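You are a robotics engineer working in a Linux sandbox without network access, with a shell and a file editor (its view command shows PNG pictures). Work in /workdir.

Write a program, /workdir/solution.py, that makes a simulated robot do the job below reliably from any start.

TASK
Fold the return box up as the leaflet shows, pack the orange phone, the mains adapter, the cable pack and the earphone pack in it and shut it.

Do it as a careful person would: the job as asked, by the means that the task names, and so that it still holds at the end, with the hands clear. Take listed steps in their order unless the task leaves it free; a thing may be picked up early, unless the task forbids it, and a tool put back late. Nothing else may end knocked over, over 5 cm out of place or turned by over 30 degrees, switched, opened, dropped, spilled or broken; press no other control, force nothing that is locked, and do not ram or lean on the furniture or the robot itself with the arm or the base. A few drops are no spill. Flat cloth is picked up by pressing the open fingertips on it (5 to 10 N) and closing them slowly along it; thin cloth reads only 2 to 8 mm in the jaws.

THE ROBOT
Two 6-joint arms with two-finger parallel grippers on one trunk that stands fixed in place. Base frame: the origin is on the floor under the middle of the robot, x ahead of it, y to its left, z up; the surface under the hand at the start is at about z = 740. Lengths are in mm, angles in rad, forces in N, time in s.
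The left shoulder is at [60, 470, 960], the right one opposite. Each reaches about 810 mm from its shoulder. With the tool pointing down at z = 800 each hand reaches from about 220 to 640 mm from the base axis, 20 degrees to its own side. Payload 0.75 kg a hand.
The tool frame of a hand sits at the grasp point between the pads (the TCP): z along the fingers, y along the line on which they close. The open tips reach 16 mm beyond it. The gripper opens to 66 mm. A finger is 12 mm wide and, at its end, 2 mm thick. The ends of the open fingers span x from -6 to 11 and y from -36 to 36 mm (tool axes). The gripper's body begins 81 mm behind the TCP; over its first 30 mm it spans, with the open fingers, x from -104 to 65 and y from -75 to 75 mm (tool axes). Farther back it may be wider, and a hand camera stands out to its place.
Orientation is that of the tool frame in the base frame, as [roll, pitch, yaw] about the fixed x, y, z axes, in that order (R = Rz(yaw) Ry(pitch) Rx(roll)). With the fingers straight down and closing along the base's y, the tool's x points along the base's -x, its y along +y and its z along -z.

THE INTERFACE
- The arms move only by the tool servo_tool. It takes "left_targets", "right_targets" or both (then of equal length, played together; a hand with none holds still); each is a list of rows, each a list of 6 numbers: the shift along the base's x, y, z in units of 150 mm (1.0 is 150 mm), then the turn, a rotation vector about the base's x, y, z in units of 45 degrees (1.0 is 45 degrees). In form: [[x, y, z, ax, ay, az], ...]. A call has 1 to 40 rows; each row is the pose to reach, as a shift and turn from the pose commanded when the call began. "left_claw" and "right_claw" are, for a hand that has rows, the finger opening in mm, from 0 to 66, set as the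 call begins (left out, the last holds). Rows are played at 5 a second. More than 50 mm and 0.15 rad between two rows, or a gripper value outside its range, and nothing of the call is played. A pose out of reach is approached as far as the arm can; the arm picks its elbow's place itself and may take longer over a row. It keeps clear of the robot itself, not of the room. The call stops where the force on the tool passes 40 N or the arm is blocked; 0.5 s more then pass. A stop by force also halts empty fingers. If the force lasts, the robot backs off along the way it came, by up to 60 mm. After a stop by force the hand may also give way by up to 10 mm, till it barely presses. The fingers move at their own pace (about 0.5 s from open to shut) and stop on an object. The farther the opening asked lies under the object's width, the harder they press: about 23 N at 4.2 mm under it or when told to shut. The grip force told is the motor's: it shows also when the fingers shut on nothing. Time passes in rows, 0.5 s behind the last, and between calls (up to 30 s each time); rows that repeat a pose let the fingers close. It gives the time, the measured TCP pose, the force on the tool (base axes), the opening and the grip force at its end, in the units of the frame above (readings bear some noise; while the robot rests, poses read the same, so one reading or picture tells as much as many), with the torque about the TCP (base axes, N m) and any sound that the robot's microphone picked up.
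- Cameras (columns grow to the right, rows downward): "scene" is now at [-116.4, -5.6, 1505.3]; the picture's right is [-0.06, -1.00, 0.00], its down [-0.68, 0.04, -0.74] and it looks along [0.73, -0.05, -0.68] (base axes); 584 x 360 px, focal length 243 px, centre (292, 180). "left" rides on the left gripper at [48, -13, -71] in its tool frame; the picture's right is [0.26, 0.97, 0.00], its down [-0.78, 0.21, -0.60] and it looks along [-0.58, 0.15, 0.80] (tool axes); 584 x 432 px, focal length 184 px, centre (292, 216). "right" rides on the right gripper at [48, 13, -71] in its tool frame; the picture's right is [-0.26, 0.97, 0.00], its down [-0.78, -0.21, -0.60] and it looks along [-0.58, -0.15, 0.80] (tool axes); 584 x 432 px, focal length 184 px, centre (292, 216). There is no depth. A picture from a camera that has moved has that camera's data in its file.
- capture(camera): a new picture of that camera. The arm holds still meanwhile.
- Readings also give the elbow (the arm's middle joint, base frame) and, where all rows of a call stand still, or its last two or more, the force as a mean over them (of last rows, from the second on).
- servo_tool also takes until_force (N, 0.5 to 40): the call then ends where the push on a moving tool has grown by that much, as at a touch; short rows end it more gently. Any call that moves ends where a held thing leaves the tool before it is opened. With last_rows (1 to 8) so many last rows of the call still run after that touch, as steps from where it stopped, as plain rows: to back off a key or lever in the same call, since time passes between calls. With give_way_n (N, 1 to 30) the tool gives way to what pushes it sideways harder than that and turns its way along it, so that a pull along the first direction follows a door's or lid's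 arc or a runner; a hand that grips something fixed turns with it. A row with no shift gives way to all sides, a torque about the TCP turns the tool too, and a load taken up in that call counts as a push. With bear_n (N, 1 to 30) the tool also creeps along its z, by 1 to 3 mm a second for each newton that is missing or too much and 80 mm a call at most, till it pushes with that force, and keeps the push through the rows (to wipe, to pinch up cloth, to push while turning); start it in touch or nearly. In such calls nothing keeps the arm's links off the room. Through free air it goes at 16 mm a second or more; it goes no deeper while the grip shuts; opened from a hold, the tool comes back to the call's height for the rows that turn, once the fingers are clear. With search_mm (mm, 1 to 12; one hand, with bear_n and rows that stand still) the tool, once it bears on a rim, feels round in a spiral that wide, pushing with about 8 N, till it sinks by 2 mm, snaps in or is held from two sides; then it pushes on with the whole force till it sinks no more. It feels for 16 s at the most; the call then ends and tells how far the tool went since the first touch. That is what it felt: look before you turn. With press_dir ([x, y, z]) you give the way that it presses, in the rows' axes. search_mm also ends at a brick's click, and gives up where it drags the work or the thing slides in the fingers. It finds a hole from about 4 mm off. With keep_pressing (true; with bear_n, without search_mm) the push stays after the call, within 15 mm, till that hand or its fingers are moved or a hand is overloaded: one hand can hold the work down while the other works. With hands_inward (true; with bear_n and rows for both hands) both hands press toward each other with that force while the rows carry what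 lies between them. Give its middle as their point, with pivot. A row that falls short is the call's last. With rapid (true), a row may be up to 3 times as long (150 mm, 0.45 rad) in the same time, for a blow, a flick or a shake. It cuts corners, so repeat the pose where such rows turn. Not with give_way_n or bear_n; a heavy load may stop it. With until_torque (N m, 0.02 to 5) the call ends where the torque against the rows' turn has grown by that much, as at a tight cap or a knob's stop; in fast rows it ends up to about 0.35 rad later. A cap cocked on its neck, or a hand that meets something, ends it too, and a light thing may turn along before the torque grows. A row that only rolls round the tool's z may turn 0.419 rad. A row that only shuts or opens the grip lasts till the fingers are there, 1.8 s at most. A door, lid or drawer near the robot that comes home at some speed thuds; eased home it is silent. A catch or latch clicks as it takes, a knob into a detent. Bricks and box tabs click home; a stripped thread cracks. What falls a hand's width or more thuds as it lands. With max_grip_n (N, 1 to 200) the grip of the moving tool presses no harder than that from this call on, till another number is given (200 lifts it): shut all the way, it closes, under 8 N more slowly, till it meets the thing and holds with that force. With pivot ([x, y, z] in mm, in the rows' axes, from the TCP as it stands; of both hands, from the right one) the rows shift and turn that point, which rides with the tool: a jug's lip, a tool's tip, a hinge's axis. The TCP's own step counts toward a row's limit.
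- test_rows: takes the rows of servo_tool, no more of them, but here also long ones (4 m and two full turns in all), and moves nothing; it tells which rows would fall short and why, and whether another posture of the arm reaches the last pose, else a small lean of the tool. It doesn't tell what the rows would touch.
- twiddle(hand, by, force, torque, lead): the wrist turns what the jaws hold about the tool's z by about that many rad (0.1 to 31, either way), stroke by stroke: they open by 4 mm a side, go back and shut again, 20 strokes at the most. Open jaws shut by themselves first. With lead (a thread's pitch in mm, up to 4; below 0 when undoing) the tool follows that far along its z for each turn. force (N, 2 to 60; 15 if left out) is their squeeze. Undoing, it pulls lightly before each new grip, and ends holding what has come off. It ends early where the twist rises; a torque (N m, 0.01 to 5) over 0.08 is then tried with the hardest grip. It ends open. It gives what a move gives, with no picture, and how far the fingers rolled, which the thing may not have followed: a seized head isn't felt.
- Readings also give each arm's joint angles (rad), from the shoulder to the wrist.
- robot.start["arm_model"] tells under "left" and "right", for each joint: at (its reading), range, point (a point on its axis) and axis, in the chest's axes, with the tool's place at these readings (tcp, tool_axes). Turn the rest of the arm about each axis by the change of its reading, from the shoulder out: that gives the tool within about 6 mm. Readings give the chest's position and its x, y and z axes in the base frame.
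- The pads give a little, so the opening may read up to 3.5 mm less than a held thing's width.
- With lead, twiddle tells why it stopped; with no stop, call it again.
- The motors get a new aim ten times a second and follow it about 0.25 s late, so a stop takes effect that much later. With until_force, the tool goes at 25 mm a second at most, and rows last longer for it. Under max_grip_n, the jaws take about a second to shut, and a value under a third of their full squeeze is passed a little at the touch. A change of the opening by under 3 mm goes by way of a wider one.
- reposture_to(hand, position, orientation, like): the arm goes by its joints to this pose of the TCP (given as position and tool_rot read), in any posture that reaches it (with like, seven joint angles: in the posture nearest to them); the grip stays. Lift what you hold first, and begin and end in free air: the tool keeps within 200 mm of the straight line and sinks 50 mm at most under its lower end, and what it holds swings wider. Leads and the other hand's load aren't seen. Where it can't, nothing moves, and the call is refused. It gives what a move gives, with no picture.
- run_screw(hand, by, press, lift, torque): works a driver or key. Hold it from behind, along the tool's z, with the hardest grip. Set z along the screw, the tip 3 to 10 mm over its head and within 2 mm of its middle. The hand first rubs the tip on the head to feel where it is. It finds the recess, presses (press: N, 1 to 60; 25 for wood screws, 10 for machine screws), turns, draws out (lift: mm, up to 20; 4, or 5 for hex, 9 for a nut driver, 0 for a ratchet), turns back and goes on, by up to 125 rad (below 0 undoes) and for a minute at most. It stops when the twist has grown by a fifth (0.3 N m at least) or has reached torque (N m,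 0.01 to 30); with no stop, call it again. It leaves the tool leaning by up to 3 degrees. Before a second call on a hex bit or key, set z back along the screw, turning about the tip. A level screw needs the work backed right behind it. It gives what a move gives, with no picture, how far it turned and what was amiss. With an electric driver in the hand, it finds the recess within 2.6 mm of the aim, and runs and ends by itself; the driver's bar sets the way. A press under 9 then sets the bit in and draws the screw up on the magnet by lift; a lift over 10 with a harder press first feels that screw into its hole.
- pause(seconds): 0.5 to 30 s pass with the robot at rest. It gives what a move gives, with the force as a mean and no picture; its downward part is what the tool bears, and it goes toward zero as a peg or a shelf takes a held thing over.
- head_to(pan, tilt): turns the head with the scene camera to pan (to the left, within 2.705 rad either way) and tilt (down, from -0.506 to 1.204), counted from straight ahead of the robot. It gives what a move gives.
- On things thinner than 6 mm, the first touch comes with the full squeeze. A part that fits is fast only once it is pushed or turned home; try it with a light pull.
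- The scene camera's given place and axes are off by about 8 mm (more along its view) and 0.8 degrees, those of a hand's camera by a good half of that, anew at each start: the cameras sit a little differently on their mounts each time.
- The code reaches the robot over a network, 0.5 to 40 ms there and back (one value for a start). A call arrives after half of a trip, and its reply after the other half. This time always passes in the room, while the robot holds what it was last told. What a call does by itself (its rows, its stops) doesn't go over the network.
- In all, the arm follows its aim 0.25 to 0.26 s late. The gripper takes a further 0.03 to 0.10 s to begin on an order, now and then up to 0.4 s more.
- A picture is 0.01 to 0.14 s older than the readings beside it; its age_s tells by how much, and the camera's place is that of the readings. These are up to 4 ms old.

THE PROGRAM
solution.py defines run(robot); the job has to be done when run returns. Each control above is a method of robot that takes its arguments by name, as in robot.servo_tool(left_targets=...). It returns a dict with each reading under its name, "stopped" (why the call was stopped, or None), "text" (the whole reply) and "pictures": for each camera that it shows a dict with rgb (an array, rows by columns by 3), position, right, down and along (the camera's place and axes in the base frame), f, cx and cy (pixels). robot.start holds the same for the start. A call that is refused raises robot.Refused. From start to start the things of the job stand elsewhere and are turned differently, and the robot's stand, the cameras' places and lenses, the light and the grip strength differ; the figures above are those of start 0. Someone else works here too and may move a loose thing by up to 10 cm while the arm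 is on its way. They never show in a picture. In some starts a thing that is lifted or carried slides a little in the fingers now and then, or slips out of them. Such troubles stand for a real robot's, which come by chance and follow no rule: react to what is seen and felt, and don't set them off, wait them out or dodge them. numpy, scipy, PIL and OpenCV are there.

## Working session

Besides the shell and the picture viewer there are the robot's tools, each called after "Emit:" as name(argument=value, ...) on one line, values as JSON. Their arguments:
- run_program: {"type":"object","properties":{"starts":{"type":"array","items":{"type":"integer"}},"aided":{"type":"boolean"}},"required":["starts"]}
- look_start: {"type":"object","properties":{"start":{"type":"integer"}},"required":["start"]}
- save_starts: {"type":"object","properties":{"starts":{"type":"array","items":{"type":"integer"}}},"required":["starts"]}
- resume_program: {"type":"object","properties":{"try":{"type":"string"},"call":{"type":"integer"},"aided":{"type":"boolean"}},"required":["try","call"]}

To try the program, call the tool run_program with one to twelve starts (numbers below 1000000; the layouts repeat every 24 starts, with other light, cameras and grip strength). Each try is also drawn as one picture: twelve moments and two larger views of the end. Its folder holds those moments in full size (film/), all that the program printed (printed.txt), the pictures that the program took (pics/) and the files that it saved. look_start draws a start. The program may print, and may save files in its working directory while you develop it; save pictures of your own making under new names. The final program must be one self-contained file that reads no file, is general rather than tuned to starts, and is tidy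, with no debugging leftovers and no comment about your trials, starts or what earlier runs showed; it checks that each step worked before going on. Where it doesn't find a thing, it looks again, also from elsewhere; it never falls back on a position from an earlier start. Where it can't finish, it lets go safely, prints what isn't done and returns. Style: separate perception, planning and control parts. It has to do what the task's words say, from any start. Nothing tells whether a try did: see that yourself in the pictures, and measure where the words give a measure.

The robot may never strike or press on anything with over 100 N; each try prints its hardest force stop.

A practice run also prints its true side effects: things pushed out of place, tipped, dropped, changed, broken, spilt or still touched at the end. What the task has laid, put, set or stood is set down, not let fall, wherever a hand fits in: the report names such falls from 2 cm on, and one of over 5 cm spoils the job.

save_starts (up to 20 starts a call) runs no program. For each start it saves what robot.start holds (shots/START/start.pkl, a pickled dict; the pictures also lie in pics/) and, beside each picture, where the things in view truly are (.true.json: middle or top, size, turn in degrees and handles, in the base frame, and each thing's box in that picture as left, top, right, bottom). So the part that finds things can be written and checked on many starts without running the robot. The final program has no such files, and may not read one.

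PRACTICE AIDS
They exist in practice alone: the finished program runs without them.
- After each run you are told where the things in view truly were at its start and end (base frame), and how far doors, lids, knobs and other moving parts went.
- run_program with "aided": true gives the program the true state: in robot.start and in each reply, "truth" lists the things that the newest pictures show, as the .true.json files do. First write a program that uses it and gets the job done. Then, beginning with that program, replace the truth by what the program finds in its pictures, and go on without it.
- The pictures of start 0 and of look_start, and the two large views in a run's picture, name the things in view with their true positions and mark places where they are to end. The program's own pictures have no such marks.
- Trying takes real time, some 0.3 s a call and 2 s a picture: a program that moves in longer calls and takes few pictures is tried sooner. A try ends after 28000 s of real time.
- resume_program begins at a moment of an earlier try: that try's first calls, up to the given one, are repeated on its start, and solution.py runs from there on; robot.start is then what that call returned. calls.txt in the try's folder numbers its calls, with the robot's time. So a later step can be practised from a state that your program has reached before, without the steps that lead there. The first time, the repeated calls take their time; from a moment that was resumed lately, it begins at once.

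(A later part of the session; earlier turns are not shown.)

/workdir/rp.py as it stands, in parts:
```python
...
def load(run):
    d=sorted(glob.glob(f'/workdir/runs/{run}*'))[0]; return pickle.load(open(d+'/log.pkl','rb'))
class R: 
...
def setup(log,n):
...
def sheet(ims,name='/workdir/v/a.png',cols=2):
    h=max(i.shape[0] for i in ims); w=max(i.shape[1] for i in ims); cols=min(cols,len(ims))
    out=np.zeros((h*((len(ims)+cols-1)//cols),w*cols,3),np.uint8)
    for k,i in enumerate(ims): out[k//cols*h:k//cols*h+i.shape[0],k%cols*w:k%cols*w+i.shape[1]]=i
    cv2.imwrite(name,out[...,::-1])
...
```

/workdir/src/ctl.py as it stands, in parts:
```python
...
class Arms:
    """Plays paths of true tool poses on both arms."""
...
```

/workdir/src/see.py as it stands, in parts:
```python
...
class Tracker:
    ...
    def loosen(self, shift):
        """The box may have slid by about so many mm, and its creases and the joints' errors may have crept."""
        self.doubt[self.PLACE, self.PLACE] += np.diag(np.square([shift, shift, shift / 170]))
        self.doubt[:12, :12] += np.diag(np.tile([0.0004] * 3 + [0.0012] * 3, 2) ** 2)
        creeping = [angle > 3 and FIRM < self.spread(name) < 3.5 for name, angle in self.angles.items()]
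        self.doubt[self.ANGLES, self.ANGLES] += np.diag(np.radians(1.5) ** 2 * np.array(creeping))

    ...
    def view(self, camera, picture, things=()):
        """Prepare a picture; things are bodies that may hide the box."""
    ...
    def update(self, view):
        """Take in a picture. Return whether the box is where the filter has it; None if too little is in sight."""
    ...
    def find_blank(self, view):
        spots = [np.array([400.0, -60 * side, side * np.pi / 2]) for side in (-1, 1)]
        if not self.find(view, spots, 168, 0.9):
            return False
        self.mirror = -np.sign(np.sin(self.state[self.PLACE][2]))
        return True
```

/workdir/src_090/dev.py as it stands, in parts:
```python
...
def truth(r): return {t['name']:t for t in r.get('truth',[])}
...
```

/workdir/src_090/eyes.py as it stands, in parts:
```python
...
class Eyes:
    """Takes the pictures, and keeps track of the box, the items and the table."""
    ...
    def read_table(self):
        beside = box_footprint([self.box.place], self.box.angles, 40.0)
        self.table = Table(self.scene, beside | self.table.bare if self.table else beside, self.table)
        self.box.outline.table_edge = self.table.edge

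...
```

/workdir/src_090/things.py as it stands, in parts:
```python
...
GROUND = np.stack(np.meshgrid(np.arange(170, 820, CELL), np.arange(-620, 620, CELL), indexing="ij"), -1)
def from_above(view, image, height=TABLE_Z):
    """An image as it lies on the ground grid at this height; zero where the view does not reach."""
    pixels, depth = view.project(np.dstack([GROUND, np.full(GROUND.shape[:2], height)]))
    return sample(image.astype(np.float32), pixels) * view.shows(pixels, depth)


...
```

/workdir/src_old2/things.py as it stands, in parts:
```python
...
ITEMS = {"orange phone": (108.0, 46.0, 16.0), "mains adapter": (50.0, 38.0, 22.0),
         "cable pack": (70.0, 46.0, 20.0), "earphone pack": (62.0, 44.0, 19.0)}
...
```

```bash
cd /workdir && cat src/devrun.py build.py s.sh o.sh ti6.py ti4.py; cat src/layout.py
```

```text
from devjob import *
from see import FIRM
import job as J, eyes as E, things, copy, traceback
np.set_printoptions(precision=1,suppress=True,linewidth=250)
class Log:
    def __init__(s,robot): s.r=robot; s.start=robot.start; s.Refused=robot.Refused; s.n=0; s.B=TrueBox(); s.B.update(robot.start); s.calls=[]; s.looks=[]; s.clock=0; s.last=robot.start
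    def __getattr__(s,name):
        f=getattr(s.r,name)
        def call(**kw):
            r=f(**kw); s.n+=1; s.B.update(r); s.clock=r.get('clock',s.clock); s.last=r
            s.calls.append((s.n,name,where(),{k:v for k,v in r.items() if k not in('pictures','text','truth')},dict(s.B.angles),s.B.place))
            if r.get('stopped'): say(f'  !{s.n} STOP',r['stopped'][:90],where())
            if r.get('heard'): say(f'  !{s.n} heard',r['heard'],where())
            if 'out of reach' in r.get('text',''): say(f'  !{s.n} OOR',[x for x in r['text'].split('\n') if 'out of reach' in x][0][-110:],where())
            return r
        return call
def where(): return '>'.join([f.name for f in traceback.extract_stack() if f.filename.endswith(('folder.py','packer.py'))][-2:])
L=None
def diff(box):
    B=L.B
    if B.place is None: return ''
    d=box.place[:2,3]-B.place[:2,3]; a=np.degrees(np.cross(B.place[:3,1],box.place[:3,1])[2]); out=[f'e{d[0]:.0f},{d[1]:.0f},{a:.1f}']
    for n,v in box.angles.items():
        t=B.angles[n]; sp=box.spread(n)
        if abs(v-t-ERR.get(n,0))>4 or sp>box.KNOWN and not UNK.get(n) or abs(t-SHOWN.get(n,0))>2.5 or UNK.get(n) and sp<box.KNOWN: out.append(f"{abbr(n)}{t:.0f}{'' if n in B.seen else '?'}:{v:.0f}"+(f'~{sp:.0f}' if sp>3 else '')); SHOWN[n]=t; ERR[n]=v-t; UNK[n]=sp>box.KNOWN
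    return ' '.join(out)
SHOWN,ERR,UNK={},{},{}
_take,_follow,_search,_step,_held=E.Eyes.take,E.Eyes.follow_box,E.Eyes.search,J.Job.step,E.Eyes.see_held
def take(s,camera):
    b=s.box; snap=dict(mounts=b.mounts,edge=b.outline.table_edge,state=b.state.copy(),doubt=b.doubt.copy(),mirror=b.mirror,greys=dict(b.greys),fits=dict(b.finger_fits),items=dict(s.items),arms={h:(a.q,a.offsets,a.opening,a.free) for h,a in s.arms.arm.items()})
    v=_take(s,camera); p=dict(L.last['pictures'][camera]); p['rgb']=cv2.imencode('.png',p['rgb'])[1]
    L.looks.append(dict(n=L.n,camera=camera,snap=snap,pic=p,true=copy.deepcopy(L.B),where=where())); return v
def follow(s,view,shift):
    s.box.note=None; r=_follow(s,view,shift); L.looks[-1].update(shift=shift,after=s.box.state.copy()); f=s.box.fit
    say(f"  {L.n}{view.camera[0]} {f.count}/{f.share:.2f}{ {True:'',False:' FAIL',None:' none'}[r]}",diff(s.box),where().split('>')[-1]); return r
def ierr(name,P):
    t=L.B.items.get(name)
    if not t or P is None: return str(P is not None)
    yaw=np.radians(t['yaw']+90*(t['size'][1]>t['size'][0])); a=(np.degrees(heading(P[:3,0])-yaw)+90)%180-90; d=P[:2,3]-t['centre'][:2]
    return f"{t['centre']} t{t['tilt']} e{d[0]:.0f},{d[1]:.0f},{a:.0f}".replace('.0','')
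def search(s,view,name,within=True):
    r=_search(s,view,name,within); t=L.B.items.get(name)
    if view.camera!='scene' or not r or (t and np.linalg.norm(s.items[name][:2,3]-t['centre'][:2])>18): say('    item',name[:5],view.camera[0],ierr(name,s.items[name]) if r else 'NOT FOUND',getattr(view,'note',''))
    return r
def held(s,hand,name,pose):
    r=_held(s,hand,name,pose); say('    held',name[:5],'guess',ierr(name,pose),f'z{pose[2,3]+ITEMS[name][2]/2:.0f} slid',r); return r
def step(s,task,done,work,*a,**k):
    def w(): say(f'- {task} @{L.n}'); work()
    return _step(s,task,done,w,*a,**k)
E.Eyes.take,E.Eyes.follow_box,E.Eyes.search,J.Job.step,E.Eyes.see_held=take,follow,search,step,held
import hands as H; J.print=H.print=lambda *a: say('  !!',*a)
def attach(job,r): job.arms.robot=job.eyes.robot=r
def make(last=None,extra=None):
    def run(robot):
        global L
        L=Log(robot); stages=list(J.Job.STAGES); first=0; SHOWN.clear(); ERR.clear(); UNK.clear()
        if os.path.exists('/workdir/from.txt'):
            r,name,*loose=open('/workdir/from.txt').read().split()
            job,L.n,L.B=pickle.load(open(glob.glob('/workdir/runs/'+r+'*')[0]+f'/{name}.snap','rb')); attach(job,L); job.box.__dict__.setdefault('last_known',job.box.angles); job.folder.rolled=float(loose[1]) if loose[1:] else 0.0; job.box.greys={k:(g if isinstance(g,tuple) else (g,0.)) for k,g in job.box.greys.items()}; first=stages.index(name)+1
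            if first>stages.index('fold_front'): [job.box.expect(k,a,FIRM/2) for k,a in LOCKED.items()]
            if loose:
                L.n=int(loose[0]); c=[c for c in pickle.load(open(glob.glob('/workdir/runs/'+r+'*')[0]+'/log.pkl','rb'))[1] if c[0]<=L.n][-1]; L.B.angles=dict(c[4]); L.B.place=c[5]; L.B.update(robot.start); job.hands.holder=None; J.Job.keep_blank=lambda *a: None
                for a in job.arms.arm.values(): a.read(robot.start); a.lose_track()
                for k,a in L.B.angles.items(): job.box.expect(k,a,3.0)
                job.box.moved_to(L.B.place,10.)
                if name=='fold_ears': job.folder.doubt_front()
                job.review()
        else: job=J.Job(L)
        try:
            for name in stages[first:stages.index(last)+1 if last else None]:
                getattr(job,name)()
                if name=='get_ready': say('edge',round(job.layout.edge),'home',job.layout.home[0,3],'lid',job.layout.lid[0,3])
                say('==',name,'call',L.n,f'clock {L.clock:.0f}',L.B if L.B.place is not None else '')
                attach(job,None); pickle.dump((job,L.n,L.B),open(f'{name}.snap','wb')); attach(job,L)
            if extra: extra(job,L)
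        except Exception: say(traceback.format_exc(-3))
        finally:
            if L.B.place is not None: say('END',L.B); say('END',*[f"{n[:3]}{apply(inverse(L.B.place),t['centre']).round()}" for n,t in L.B.items.items() if n in ITEMS])
            st={k:v for k,v in robot.start.items()}; pickle.dump((st,L.calls,L.looks),open('log.pkl','wb'))
            if 'truth' in robot.start and 'dry' not in os.getcwd(): robot.head_to(pan=2.0,tilt=-0.5)
    return run
"""build.py: src -> final.py"""
import re
HEAD='''"""Fold the return box, pack the phone, the adapter, the cable pack and the earphone pack in it, and shut it.

Lengths are in mm and forces in N. Crease angles and leans are in degrees, all other angles in rad.
"""
import re
from types import SimpleNamespace

import cv2
import numpy as np
from scipy.spatial.transform import Rotation
'''
PARTS=[("Models: poses, the arms, the blank and the items",['kin','blank']),
       ("Perception: the box, the items and the table in the pictures",['see','things','eyes']),
       ("Planning: fingertip paths, grips and places on the table",['plan','layout']),
       ("Control: the soft arms, the hands, and the moves that fold and pack",['ctl','hands','folder','packer']),
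       ("The job: its steps and their checks",['job'])]
out=HEAD
for title,files in PARTS:
    out+='\n\n# '+'-'*118+'\n# '+title+'\n# '+'-'*118+'\n'
    for k,f in enumerate(files):
        lines=[l for l in open(f'/workdir/src/{f}.py').read().split('\n') if not re.match(r'(from \S+ )?import ',l) and not l.endswith('# dev')]
        text='\n'.join(lines).strip('\n')
        out+=('\n\n' if k or text.startswith(('class','def')) else '\n')+text+'\n'
open('/workdir/final.py','w').write(out)
L=out.split('\n'); print(len(L),'lines;',sum(len(l)>120 for l in L),'over 120')
#!/bin/bash
# s.sh RUN: anomalies of all starts of a run
for d in /workdir/runs/$1*; do echo "#### $(basename $d) $(grep '^edge' $d/out.txt)"; python3 - $d/out.txt <<'P'
import sys,re
L=open(sys.argv[1]).read().split('\n'); last=None; out=[]
for l in L:
    if l.startswith('- '):
        t=l.split(' @')[0]
        if t==last: out.append('again '+l[2:])
        last=t
    elif '!!' in l or 'FAIL' in l or 'OOR' in l or 'Error' in l or 'Unfinished' in l or 'NOT FOUND' in l and ' s NOT' not in l or ('STOP' in l and ('left the tool' not in l or 'carry' in l)) or ('slid' in l and abs(float(l.split()[-1]))>8):
        out.append(re.sub(r' the commanded pose is now the|\(the reading.*?the stop\);|Trouble while trying to ','',l.strip())[:150])
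    elif l.startswith('END') or l.startswith('== fold_ears') or l.startswith('== crease_lid'): out.append(l.replace('?','')[:170])
prev=None
for o in out[:int(__import__('os').environ.get('N',22))]+out[int(__import__('os').environ.get('N',22)):][-3:]:
    if o!=prev: print(' ',o)
    prev=o
P
done
#!/bin/bash
# o.sh RUN [from-pattern]: compact log
f=$(ls -d /workdir/runs/$1* | head -1)/out.txt
if [ -n "$2" ]; then sed -n "/$2/,\$p" $f; else tail -n +11 $f; fi | grep -v '^  File\|^    [~^ ]*$\|^    self\.\|^    raise\|^Traceback\|^$' | sed 's/ the commanded pose is now the//; s/(the reading.*the stop);//; s/stopped in row/row/; s/Trouble while trying to //' | cut -c1-170
"""ti6.py TAG@n:item ... hand views with the mark map, true and best outlines"""
import sys
src=open('ti4.py').read(); exec(src[:src.index('def cases')])
ims=[]
for a in sys.argv[1:]:
    tag,nm=a.split(':'); r,n=tag.split('@'); e,v,lk=setup(load(r.replace('_','_start')),int(n)); e.box.loosen(.5); e.box.update(v); its=lk['true'].items
    name=[k for k in ITEMS if k[:3]==nm][0]; t=its[name]; floor=TABLE_Z+3*(t['centre'][2]-ITEMS[name][2]/2>742)
    fit=ItemFit(v,name,floor,np.linalg.norm(np.array(t['centre'])-v.pose[:3,3])); c=e.items[name][:2,3] if name in e.items else np.array(t['centre'][:2])
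    s,spot=fit.best(c,21.); print(a,t['centre'],'prior',c,'best',round(s,2),spot,np.round(fit.marked(spot),2))
    im=np.clip((v.rgb/255.)**.6*300,0,255).astype('u1'); m=np.dstack([fit.mark*255,v.robot*90,fit.body*120]).astype('u1')
    px,nr=fit.rims(spot[None])
    for p in px.reshape(-1,2): cv2.circle(im,tuple(p.round().astype(int)),1,(0,255,0),-1); cv2.circle(m,tuple(p.round().astype(int)),1,(0,255,0),-1)
    ims.append(np.vstack([im[40:400,90:500],m[40:400,90:500]]))
sheet(ims,cols=5)
"""item scores: true vs false, over shots and logged looks"""
from rp import *
from layout import *
import things as T, json, os
def cases():
    for d in sorted(glob.glob('shots/*'))*(not os.environ.get('HAND')):
        st=pickle.load(open(d+'/start.pkl','rb')); e=Eyes(R(st),ctl.Arms(R(st))); v=e.box.view('scene',st['pictures']['scene'])
        if not e.box.find_blank(v): print('no blank',d); continue
        e.scene=v; e.read_table(); tj=json.load(open(d+'/pics/000_scene.true.json')); tj=tj if isinstance(tj,list) else tj.get('things',tj)
        yield d[6:],e,v,truth({'truth':tj}) if isinstance(tj,list) else tj,list(ITEMS),True
    for d in sorted([x for x in glob.glob('runs/07[4-9]*')+glob.glob('runs/0[89]*') if os.path.exists(x+'/log.pkl')]):
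        log=load(d[5:]); seen=set()
        for lk in log[2]:
            its=lk['true'].items; key=tuple(tuple(np.round(np.array(its[k]['centre'][:2])/8)) for k in ITEMS if k in its)+(round(lk['true'].angles['back wall']/20),)
            if lk['camera']=='scene' and lk['n']>20 and key not in seen or lk['where'].endswith('pick'):
                e,v,lk=setup(log,lk['n']); e.box.loosen(3); e.box.update(v)
                if lk['camera']=='scene':
                    seen.add(key); e.scene=v; e.read_table(); table=e.table; e.items={}
                    yield f"{d[5:8]}_{d.split('start')[1]}@{lk['n']}",e,v,its,list(ITEMS),True
                elif seen:
                    e.table=table; tool=e.arms[lk['camera']].pose(); name=min(e.items,key=lambda k:np.linalg.norm(e.items[k][:2,3]-tool[:2,3])); c=e.items[name][:2,3]; e.items={}
                    yield f"{d[5:8]}_{d.split('start')[1]}@{lk['n']}",e,v,its,[name],np.linalg.norm(GROUND-c,axis=2)<150
only=sys.argv[1].split(','); res={}; VAR=eval(sys.argv[2]) if len(sys.argv)>2 else [T.DARK]
for tag,e,v,its,names,within in cases():
    for name in names:
      if name[:3] not in only or name not in its or os.environ.get('HAND') and v.camera=='scene': continue
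      t=its[name]; floor,cells,pixels=e.floors(v)[int(t['centre'][2]-ITEMS[name][2]/2>742)]
      px=v.project(item_corners(name,upright(*t['centre'][:2],0,floor)))[0]
      if not (cells&within).any() or sample(v.robot.astype('f4'),px).mean()>.2 or e.box.angles['lid']>30: continue
      for T.DARK in VAR:
        T.find_item(v,name,cells&within,pixels,floor)
        good=[s for s,p in v.found if np.linalg.norm(p[:2]-t['centre'][:2])<36]; bad=[s for s,p in v.found if np.linalg.norm(p[:2]-t['centre'][:2])>=36]
        res.setdefault((name[:3],'scene' if v.camera=='scene' else 'hand',floor,T.DARK),[]).append((max(good,default=0),max(bad,default=0),tag))
for k,r in sorted(res.items()):
    print(*k,len(r),'true',*[f'{g:.2f}({t})' for g,b,t in sorted(r)[:6]],'| false',*[f'{b:.2f}/{g:.2f}({t})' for g,b,t in sorted(r,key=lambda x:-x[1])[:3]])
from plan import *
from things import *

PARKING = {hand: frame(np.diag([-1.0, 1, -1]), [334, side * 430, 986]) for hand, side in zip(HANDS, (1, -1))}
NEAREST_EDGE = 249.0    # nearer than this, a hand at the blank's edge would meet the trunk
LID_SHIFT = 130.0
PACKING_TURN = 75.0
GRIP_HEIGHT, GRIP_LEAN = 5.0, 12.0
FOLDED = {**{name: 90.0 for name in CREASES}, "back wall": 0.0, "lid": 0.0, "flap": 0.0}

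# For each item: its middle in the box (x toward the hand that packs it) and the grip's place along it.
SLOTS = {"earphone pack": ((-41.0, 32.0), 19.0), "cable pack": ((37.0, 32.0), -22.0),
         "orange phone": ((-27.0, -23.0), 12.0), "mains adapter": ((57.0, -23.0), -4.0)}


def survey_poses(hand, centre):
    """Poses from which a hand's camera sees the flat blank from many sides."""
    side = frame(np.diag([-1.0, 1 if hand == "left" else -1, 1]),
                 [np.clip(centre[0], 370, 420), np.clip(centre[1], -40, 40), TABLE_Z])
    views = (((0, 120, 110), (0, 10), EY), ((110, 60, 90), (7, 25), EY), ((-100, 70, 100), (-7, 36), EY),
             ((70, 60, 100), (5, 30), EX), ((90, 110, 100), (25, 0), EX - 0.5 * EY))
    return [Stance(*view).pose(side, hand)[0] for view in views]


class Layout:
    """Where on the table the box lies for each part of the work."""

    def __init__(self, table, box, items):
        self.box, self.edge = box, table.edge
        known = np.any([box_footprint([box.place], {}, 16.0)]
                       + [footprint(item_corners(name, pose), 22.0) for name, pose in items.items()], 0)
        self.room = clearance(table.bare | known | (GROUND[..., 0] < 520))
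        self.home = self.best(0.0, ["near side", "far side", "far wing"])
        self.lid = self.best(LID_SHIFT, ["near wing", "far wing"])
        self.closing = self.spot(max(375.0, self.edge + 112), 0.0)
        self.packing = self.spot(max(375.0, self.edge + 100), 0.0, PACKING_TURN)

    def spot(self, x, y, turn=0.0):
        """A place for the box: y counts toward its front, and turn (degrees) swings the lid away from the robot."""
        sign = self.box.mirror
        return self.box.place_at([x, sign * y, sign * np.radians(turn - 90)])

    def best(self, y, names):
        """The near edge must lie well on the table or well over its rim, and the far ones clear of things."""
        def cost(x):
            corners = [box_corners(self.spot(x, y), {}, name) for name in names]
            inside = corners[0][:, 0].min() - self.edge
            cramped = max(0.0, 22 - at_cells(self.room, np.vstack(corners[1:])).min())
            return abs(x - 402) + 2 * cramped + 100 * (-12 < inside < 17) + 10 * max(0.0, NEAREST_EDGE - corners[0][:, 0].min())
        return self.spot(min(np.arange(370.0, 440.0, 2.0), key=cost), y)

    def work_area(self):
        """The ground that the blank and the fingers will sweep."""
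        way = box_footprint(slide_path(self.box.place, self.home, 25.0), {}, 8.0)
        return way | box_footprint([self.home], {}, 26.0) | box_footprint([self.lid], FOLDED, 36.0)


def slide_path(start, goal, step):
    move = difference(goal, start)
    count = int((np.linalg.norm(move[:3]) + 200 * abs(move[5])) / step) + 1
    return [displaced(start, move * (k + 1) / count) for k in range(count)]


def nearer_hand(pose):
    return min(HANDS, key=lambda hand: np.linalg.norm(SHOULDERS[hand] - pose[:3, 3]))


def toward_shoulder(pose, hand):
    """The same item's frame, with its x on the shoulder's side."""
    return pose if pose[:2, 0] @ (SHOULDERS[hand] - pose[:3, 3])[:2] > 0 else pose @ upright(0, 0, np.pi, 0)


def reachable(chain, pose, spare=12.0, bend=0.25):
    return all(chain.spare_reach(p) > spare and chain.wrist_bend(p) > bend for p in (pose, raised(pose, 50)))


class Grip:
    """A way to take an item: the tool's pose, and the item's pose once the fingers have squared it."""

    def __init__(self, name, pose, hand, along, lean=(GRIP_LEAN, 0.0), twist=0.0, endwise=False):
        self.name, self.hand = name, hand
        self.width = ITEMS[name][0 if endwise else 1]
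        quarter = upright(0, 0, np.pi / 2 * endwise, 0)
        held = toward_shoulder(pose @ quarter, hand) @ turn_about((along, 0, 0), UP * np.radians(twist))
        height = GRIP_HEIGHT + self.width / 2 * np.sin(np.radians(abs(lean[1]))) * 0.7
        self.tool = Stance((along, 0, height), lean, EX, fixed=True).pose(held, hand)[0]
        self.item = held @ inverse(quarter)
        self.in_hand = inverse(self.tool) @ self.item

    def tool_for(self, pose):
        return pose @ inverse(self.in_hand)

    def fingertips(self, tool, opening):
        return apply(tool, block((-6, 14), (-opening / 2 - 6, opening / 2 + 6), TIP_Z))


def packing_grip(name, pose, hand, chain):
    """The grip with which the item can go into its slot; None if it lies too far out for that."""
    grip = Grip(name, pose, hand, SLOTS[name][1])
    return grip if reachable(chain, grip.tool) else None


def any_grip(name, pose, hand, chain):
    """The most upright grip that the arm reaches."""
    length = ITEMS[name][0]
    ways = [(lean + 1.5 * abs(twist) + 3 * abs(tilt) + along + 12 * endwise, along, (lean, tilt), twist, endwise)
            for lean in (8, 20, 32, 44) for tilt in (0, -9, 9) for twist in (0, -14, 14, -26, 26)
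            for endwise in ((False, True) if length < 56 else (False,))
            for along in (0.0, ITEMS[name][endwise] / 2 - 12)]
    for spare in (12.0, 3.0):
        for _, *way in sorted(ways):
            grip = Grip(name, pose, hand, *way)
            if reachable(chain, grip.tool, spare):
                return grip
    return None


def free_spot(grip, free, bare, chain):
    """The nearest pose for a held item that lies on free ground and from which it can be packed later."""
    room, finger_room = clearance(free), clearance(bare)
    length, width, _ = ITEMS[grip.name]
    outline = block(np.linspace(-length / 2, length / 2, 5), (-width / 2, width / 2), 0)
    cells = GROUND[room > width / 2][::2]
    spots = [(np.linalg.norm(cell - grip.item[:2, 3]) + 25 * abs(turn), *cell, turn)
             for cell in cells for turn in np.radians(np.arange(-90, 91, 22.5))]
    for margin in (14.0, 5.0):
        for _, x, y, turn in sorted(spots)[:12000]:
            pose = upright(x, y, heading(grip.item[:3, 0]) + turn, TABLE_Z)
            if at_cells(room, apply(pose, outline)).min() < margin:
                continue
            tool, outward = grip.tool_for(pose), (pose[:3, 3] - SHOULDERS[grip.hand]) * [1, 1, 0]
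            later = Grip(grip.name, pose, grip.hand, SLOTS[grip.name][1])
            if (at_cells(finger_room, grip.fingertips(tool, grip.width + 8)).min() > 0 and tool[:3, 0] @ unit(outward) < 0.5
                    and reachable(chain, tool) and reachable(chain, later.tool, 25.0, 0.36)):
                return pose
    return None


def slot_pose(name, place, hand):
    """The item's pose in the box, with its x on the shoulder's side."""
    (x, y), _ = SLOTS[name]
    sign = np.sign(place[:2, 0] @ (SHOULDERS[hand] - place[:3, 3])[:2])
    middle = apply(place, [sign * x, y, HALF_CARD])
    return upright(*middle[:2], heading(sign * place[:3, 0]), middle[2])


def lies_inside(name, pose, place, slack=0.0):
    """Whether the item lies on the base and leaves room for the wings and the flap."""
    x, y, _ = apply(inverse(place), item_corners(name, pose)).T
    return np.abs(x).max() < 93 + slack and -60 - slack < y.min() and y.max() < 80


def gate_pose(name, place, hand):
    """Where an item waits beside the box before it goes over the side wall."""
    slot = slot_pose(name, place, hand)
    sign = np.sign(slot[:3, 0] @ place[:3, 0])
    return frame(slot[:3, :3], apply(place, [sign * (125 + ITEMS[name][0] / 2), -10, -HALF_CARD]))
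```

```bash
cd /workdir && cat rp.py && cat > tt.py <<'E'
"""table extents over shots"""
from rp import *
from layout import *
import json
ims=[]
for d in sorted(glob.glob('shots/*'),key=lambda d:int(d[6:])):
    st=pickle.load(open(d+'/start.pkl','rb')); e=Eyes(R(st),ctl.Arms(R(st))); v=e.box.view('scene',st['pictures']['scene'])
    if not e.box.find_blank(v): print('no blank',d); continue
    e.scene=v; e.read_table(); tj=json.load(open(d+'/pics/000_scene.true.json')); tj=tj if isinstance(tj,list) else tj.get('things',tj)
    its=truth({'truth':tj}) if isinstance(tj,list) else tj
    ys=[its[k]['centre'][1] for k in ITEMS if k in its]; xs=[its[k]['centre'][0] for k in ITEMS if k in its]
    print(d[6:],int(d[6:])%24,'edge',round(e.table.edge),'right',GROUND[e.table.top][:,1].min(),'bare y',GROUND[e.table.bare][:,1].min(),GROUND[e.table.bare][:,1].max(),'items y',min(ys),max(ys),'x',min(xs),max(xs))
E
python tt.py
```

```text
"""replay looks: rp.py RUN n [n ...]  -> v/a.png"""
import sys,pickle,glob; sys.path.insert(0,'/workdir/src')
from devjob import *
import eyes as E, ctl
from eyes import *
np.set_printoptions(precision=2,suppress=True,linewidth=200)
def load(run):
    d=sorted(glob.glob(f'/workdir/runs/{run}*'))[0]; return pickle.load(open(d+'/log.pkl','rb'))
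class R: 
    def __init__(s,start): s.start=start
def setup(log,n):
    st,calls,looks=log; lk=[l for l in looks if l['n']==n][0]; sn=lk['snap']
    if 'pictures' not in st or 'left' not in st['pictures']: st=pickle.load(open('/workdir/shots/0/start.pkl','rb'))
    arms=ctl.Arms(R(st)); e=Eyes(R(st),arms); b=e.box
    b.state,b.doubt,b.mirror,b.greys,b.finger_fits=sn['state'].copy(),sn['doubt'].copy(),sn['mirror'],dict(sn['greys']),dict(sn['fits']); e.items=dict(sn['items'])
    if 'mounts' in sn: b.mounts=sn['mounts']; b.outline.table_edge=sn['edge']
    for h,(q,o,w,f) in sn['arms'].items(): a=arms[h]; a.q,a.offsets,a.opening,a.free=q,o,w,f
    b.greys={k:(g if isinstance(g,tuple) else (g,0.)) for k,g in b.greys.items()}
    p=dict(lk['pic']); p['rgb']=cv2.imdecode(p['rgb'],1)
    v=b.view(lk['camera'],p,[item_corners(k,P,2.) for k,P in e.items.items()]); v.raw=p['rgb']
    return e,v,lk
def overlay(b,v,k=2,names=None):
    im=cv2.resize(np.clip(v.raw*1.3,0,255).astype(np.uint8),None,fx=k,fy=k,interpolation=cv2.INTER_CUBIC)
    bl=cv2.resize(v.blind,None,fx=k,fy=k,interpolation=0)>0; im[bl]=im[bl]*0.7+np.array([0,0,50])
    ed=b.outline.seen(v,b.place,b.angles,names or b.known_panels())
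    if len(ed.free):
        sh,found=match_edges(v,ed,1.5+2*ed.error)
        for p,f,ok in zip(ed.pixels,ed.free,found):
            cv2.circle(im,tuple(((p+.5)*k).round().astype(int).tolist()),2 if f else 1,((0,255,0) if ok else (255,0,0)) if f else ((0,255,255) if ok else (255,0,255)),-1)
    return im
def sheet(ims,name='/workdir/v/a.png',cols=2):
    h=max(i.shape[0] for i in ims); w=max(i.shape[1] for i in ims); cols=min(cols,len(ims))
    out=np.zeros((h*((len(ims)+cols-1)//cols),w*cols,3),np.uint8)
    for k,i in enumerate(ims): out[k//cols*h:k//cols*h+i.shape[0],k%cols*w:k%cols*w+i.shape[1]]=i
    cv2.imwrite(name,out[...,::-1])
if __name__=='__main__':
    log=load(sys.argv[1]); ims=[]
    for n in map(int,sys.argv[2:]):
        e,v,lk=setup(log,n); b=e.box; b.note=None
        b.loosen(lk.get('shift',3.)); r=b.update(v); print(n,r,b.fit.count,round(b.fit.share,2),b.note,lk['true'])
        print('   ',{abbr(k):(round(a),round(b.spread(k))) for k,a in b.angles.items() if a>2 or b.spread(k)>3})
        if not r: b.refine(v,b.known_panels())
        ims.append(overlay(b,v,2 if len(sys.argv)<5 else 1.4))
    sheet(ims)
0 0 edge 247 right -448.0 bare y -448.0 536.0 items y -351.0 377.0 x 383.0 635.0
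1 1 edge 252 right -488.0 bare y -488.0 536.0 items y -457.0 241.0 x 467.0 667.0
2 2 edge 261 right -444.0 bare y -444.0 536.0 items y -388.0 337.0 x 375.0 559.0
3 3 edge 222 right -528.0 bare y -528.0 536.0 items y -458.0 212.0 x 356.0 587.0
4 4 edge 260 right -452.0 bare y -452.0 536.0 items y -370.0 377.0 x 296.0 654.0
5 5 edge 256 right -444.0 bare y -444.0 536.0 items y -397.0 285.0 x 430.0 618.0
6 6 edge 220 right -488.0 bare y -488.0 536.0 items y -422.0 311.0 x 299.0 636.0
7 7 edge 208 right -516.0 bare y -516.0 536.0 items y -447.0 254.0 x 283.0 516.0
8 8 edge 257 right -440.0 bare y -440.0 536.0 items y -360.0 309.0 x 345.0 560.0
9 9 edge 259 right -440.0 bare y -440.0 536.0 items y -376.0 342.0 x 315.0 650.0
10 10 edge 248 right -496.0 bare y -496.0 536.0 items y -398.0 316.0 x 358.0 611.0
11 11 edge 251 right -428.0 bare y -428.0 536.0 items y -376.0 317.0 x 341.0 651.0
12 12 edge 250 right -424.0 bare y -424.0 536.0 items y -368.0 376.0 x 314.0 602.0
13 13 edge 272 right -448.0 bare y -448.0 536.0 items y -354.0 344.0 x 312.0 646.0
14 14 edge 296 right -448.0 bare y -448.0 536.0 items y -359.0 328.0 x 366.0 621.0
15 15 edge 233 right -432.0 bare y -432.0 536.0 items y -404.0 356.0 x 316.0 464.0
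16 16 edge 259 right -496.0 bare y -496.0 536.0 items y -435.0 221.0 x 313.0 717.0
17 17 edge 259 right -444.0 bare y -444.0 536.0 items y -403.0 386.0 x 326.0 666.0
18 18 edge 266 right -444.0 bare y -444.0 536.0 items y -388.0 389.0 x 307.0 585.0
19 19 edge 208 right -444.0 bare y -444.0 536.0 items y -357.0 353.0 x 362.0 591.0
20 20 edge 227 right -440.0 bare y -440.0 536.0 items y -357.0 331.0 x 332.0 564.0
21 21 edge 223 right -484.0 bare y -484.0 536.0 items y -378.0 264.0 x 276.0 525.0
22 22 edge 263 right -444.0 bare y -444.0 536.0 items y -377.0 345.0 x 309.0 551.0
23 23 edge 262 right -432.0 bare y -432.0 496.0 items y -359.0 344.0 x 354.0 528.0
216 0 edge 241 right -448.0 bare y -448.0 536.0 items y -351.0 377.0 x 383.0 635.0
217 1 edge 252 right -484.0 bare y -484.0 536.0 items y -457.0 241.0 x 467.0 667.0
218 2 edge 249 right -440.0 bare y -440.0 536.0 items y -388.0 337.0 x 375.0 559.0
219 3 edge 233 right -532.0 bare y -532.0 536.0 items y -458.0 212.0 x 356.0 587.0
220 4 edge 256 right -456.0 bare y -456.0 536.0 items y -370.0 377.0 x 296.0 654.0
221 5 edge 260 right -448.0 bare y -448.0 536.0 items y -397.0 285.0 x 430.0 618.0
222 6 edge 224 right -484.0 bare y -484.0 536.0 items y -422.0 311.0 x 299.0 636.0
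223 7 edge 220 right -556.0 bare y -556.0 536.0 items y -447.0 254.0 x 283.0 516.0
224 8 edge 252 right -436.0 bare y -436.0 536.0 items y -360.0 309.0 x 345.0 560.0
225 9 edge 255 right -440.0 bare y -440.0 524.0 items y -376.0 342.0 x 315.0 650.0
226 10 edge 260 right -476.0 bare y -476.0 536.0 items y -398.0 316.0 x 358.0 611.0
227 11 edge 252 right -452.0 bare y -452.0 536.0 items y -376.0 317.0 x 341.0 651.0
228 12 edge 258 right -436.0 bare y -436.0 536.0 items y -368.0 376.0 x 314.0 602.0
229 13 edge 244 right -452.0 bare y -452.0 536.0 items y -354.0 344.0 x 312.0 646.0
230 14 edge 308 right -436.0 bare y -436.0 536.0 items y -359.0 328.0 x 366.0 621.0
231 15 edge 232 right -428.0 bare y -428.0 400.0 items y -404.0 356.0 x 316.0 464.0
232 16 edge 262 right -500.0 bare y -500.0 536.0 items y -435.0 221.0 x 313.0 717.0
233 17 edge 260 right -456.0 bare y -456.0 536.0 items y -403.0 386.0 x 326.0 666.0
234 18 edge 252 right -448.0 bare y -448.0 536.0 items y -388.0 389.0 x 307.0 585.0
235 19 edge 225 right -432.0 bare y -432.0 536.0 items y -357.0 353.0 x 362.0 591.0
```

```bash
cd /workdir && cat > tt2.py <<'E'
"""table masks in logged scene looks: tt2.py RUN@n ..."""
from rp import *
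from layout import *
ims=[]
for a in sys.argv[1:]:
    r,n=a.split('@'); log=load(r); 
    lk=[l for l in log[2] if l['camera']=='scene' and l['n']>=int(n)][0]
    e,v,lk=setup(log,lk['n']); e.box.loosen(3); e.box.update(v); e.scene=v; e.read_table()
    top=np.dstack([from_above(v,v.raw[...,k]) for k in range(3)]); o=top.copy()
    o[e.table.top]=o[e.table.top]*.7+np.array([0,0,70]); o[e.table.bare]=o[e.table.bare]*.7+np.array([0,70,0])
    print(a,lk['n'],e.table.edge,GROUND[e.table.top][:,1].min())
    ims.append(cv2.resize(np.vstack([top[::-1,::-1],o[::-1,::-1]]).clip(0,255).astype('u1'),None,fx=2,fy=2))
sheet(ims,cols=3)
E
python tt2.py 090_start154@15 090_start151@15 090_start152@15
```

```text
090_start154@15 27 248.31034482758622 -504.0
090_start151@15 27 212.65573770491804 -540.0
090_start152@15 27 245.20353982300884 -440.0
```

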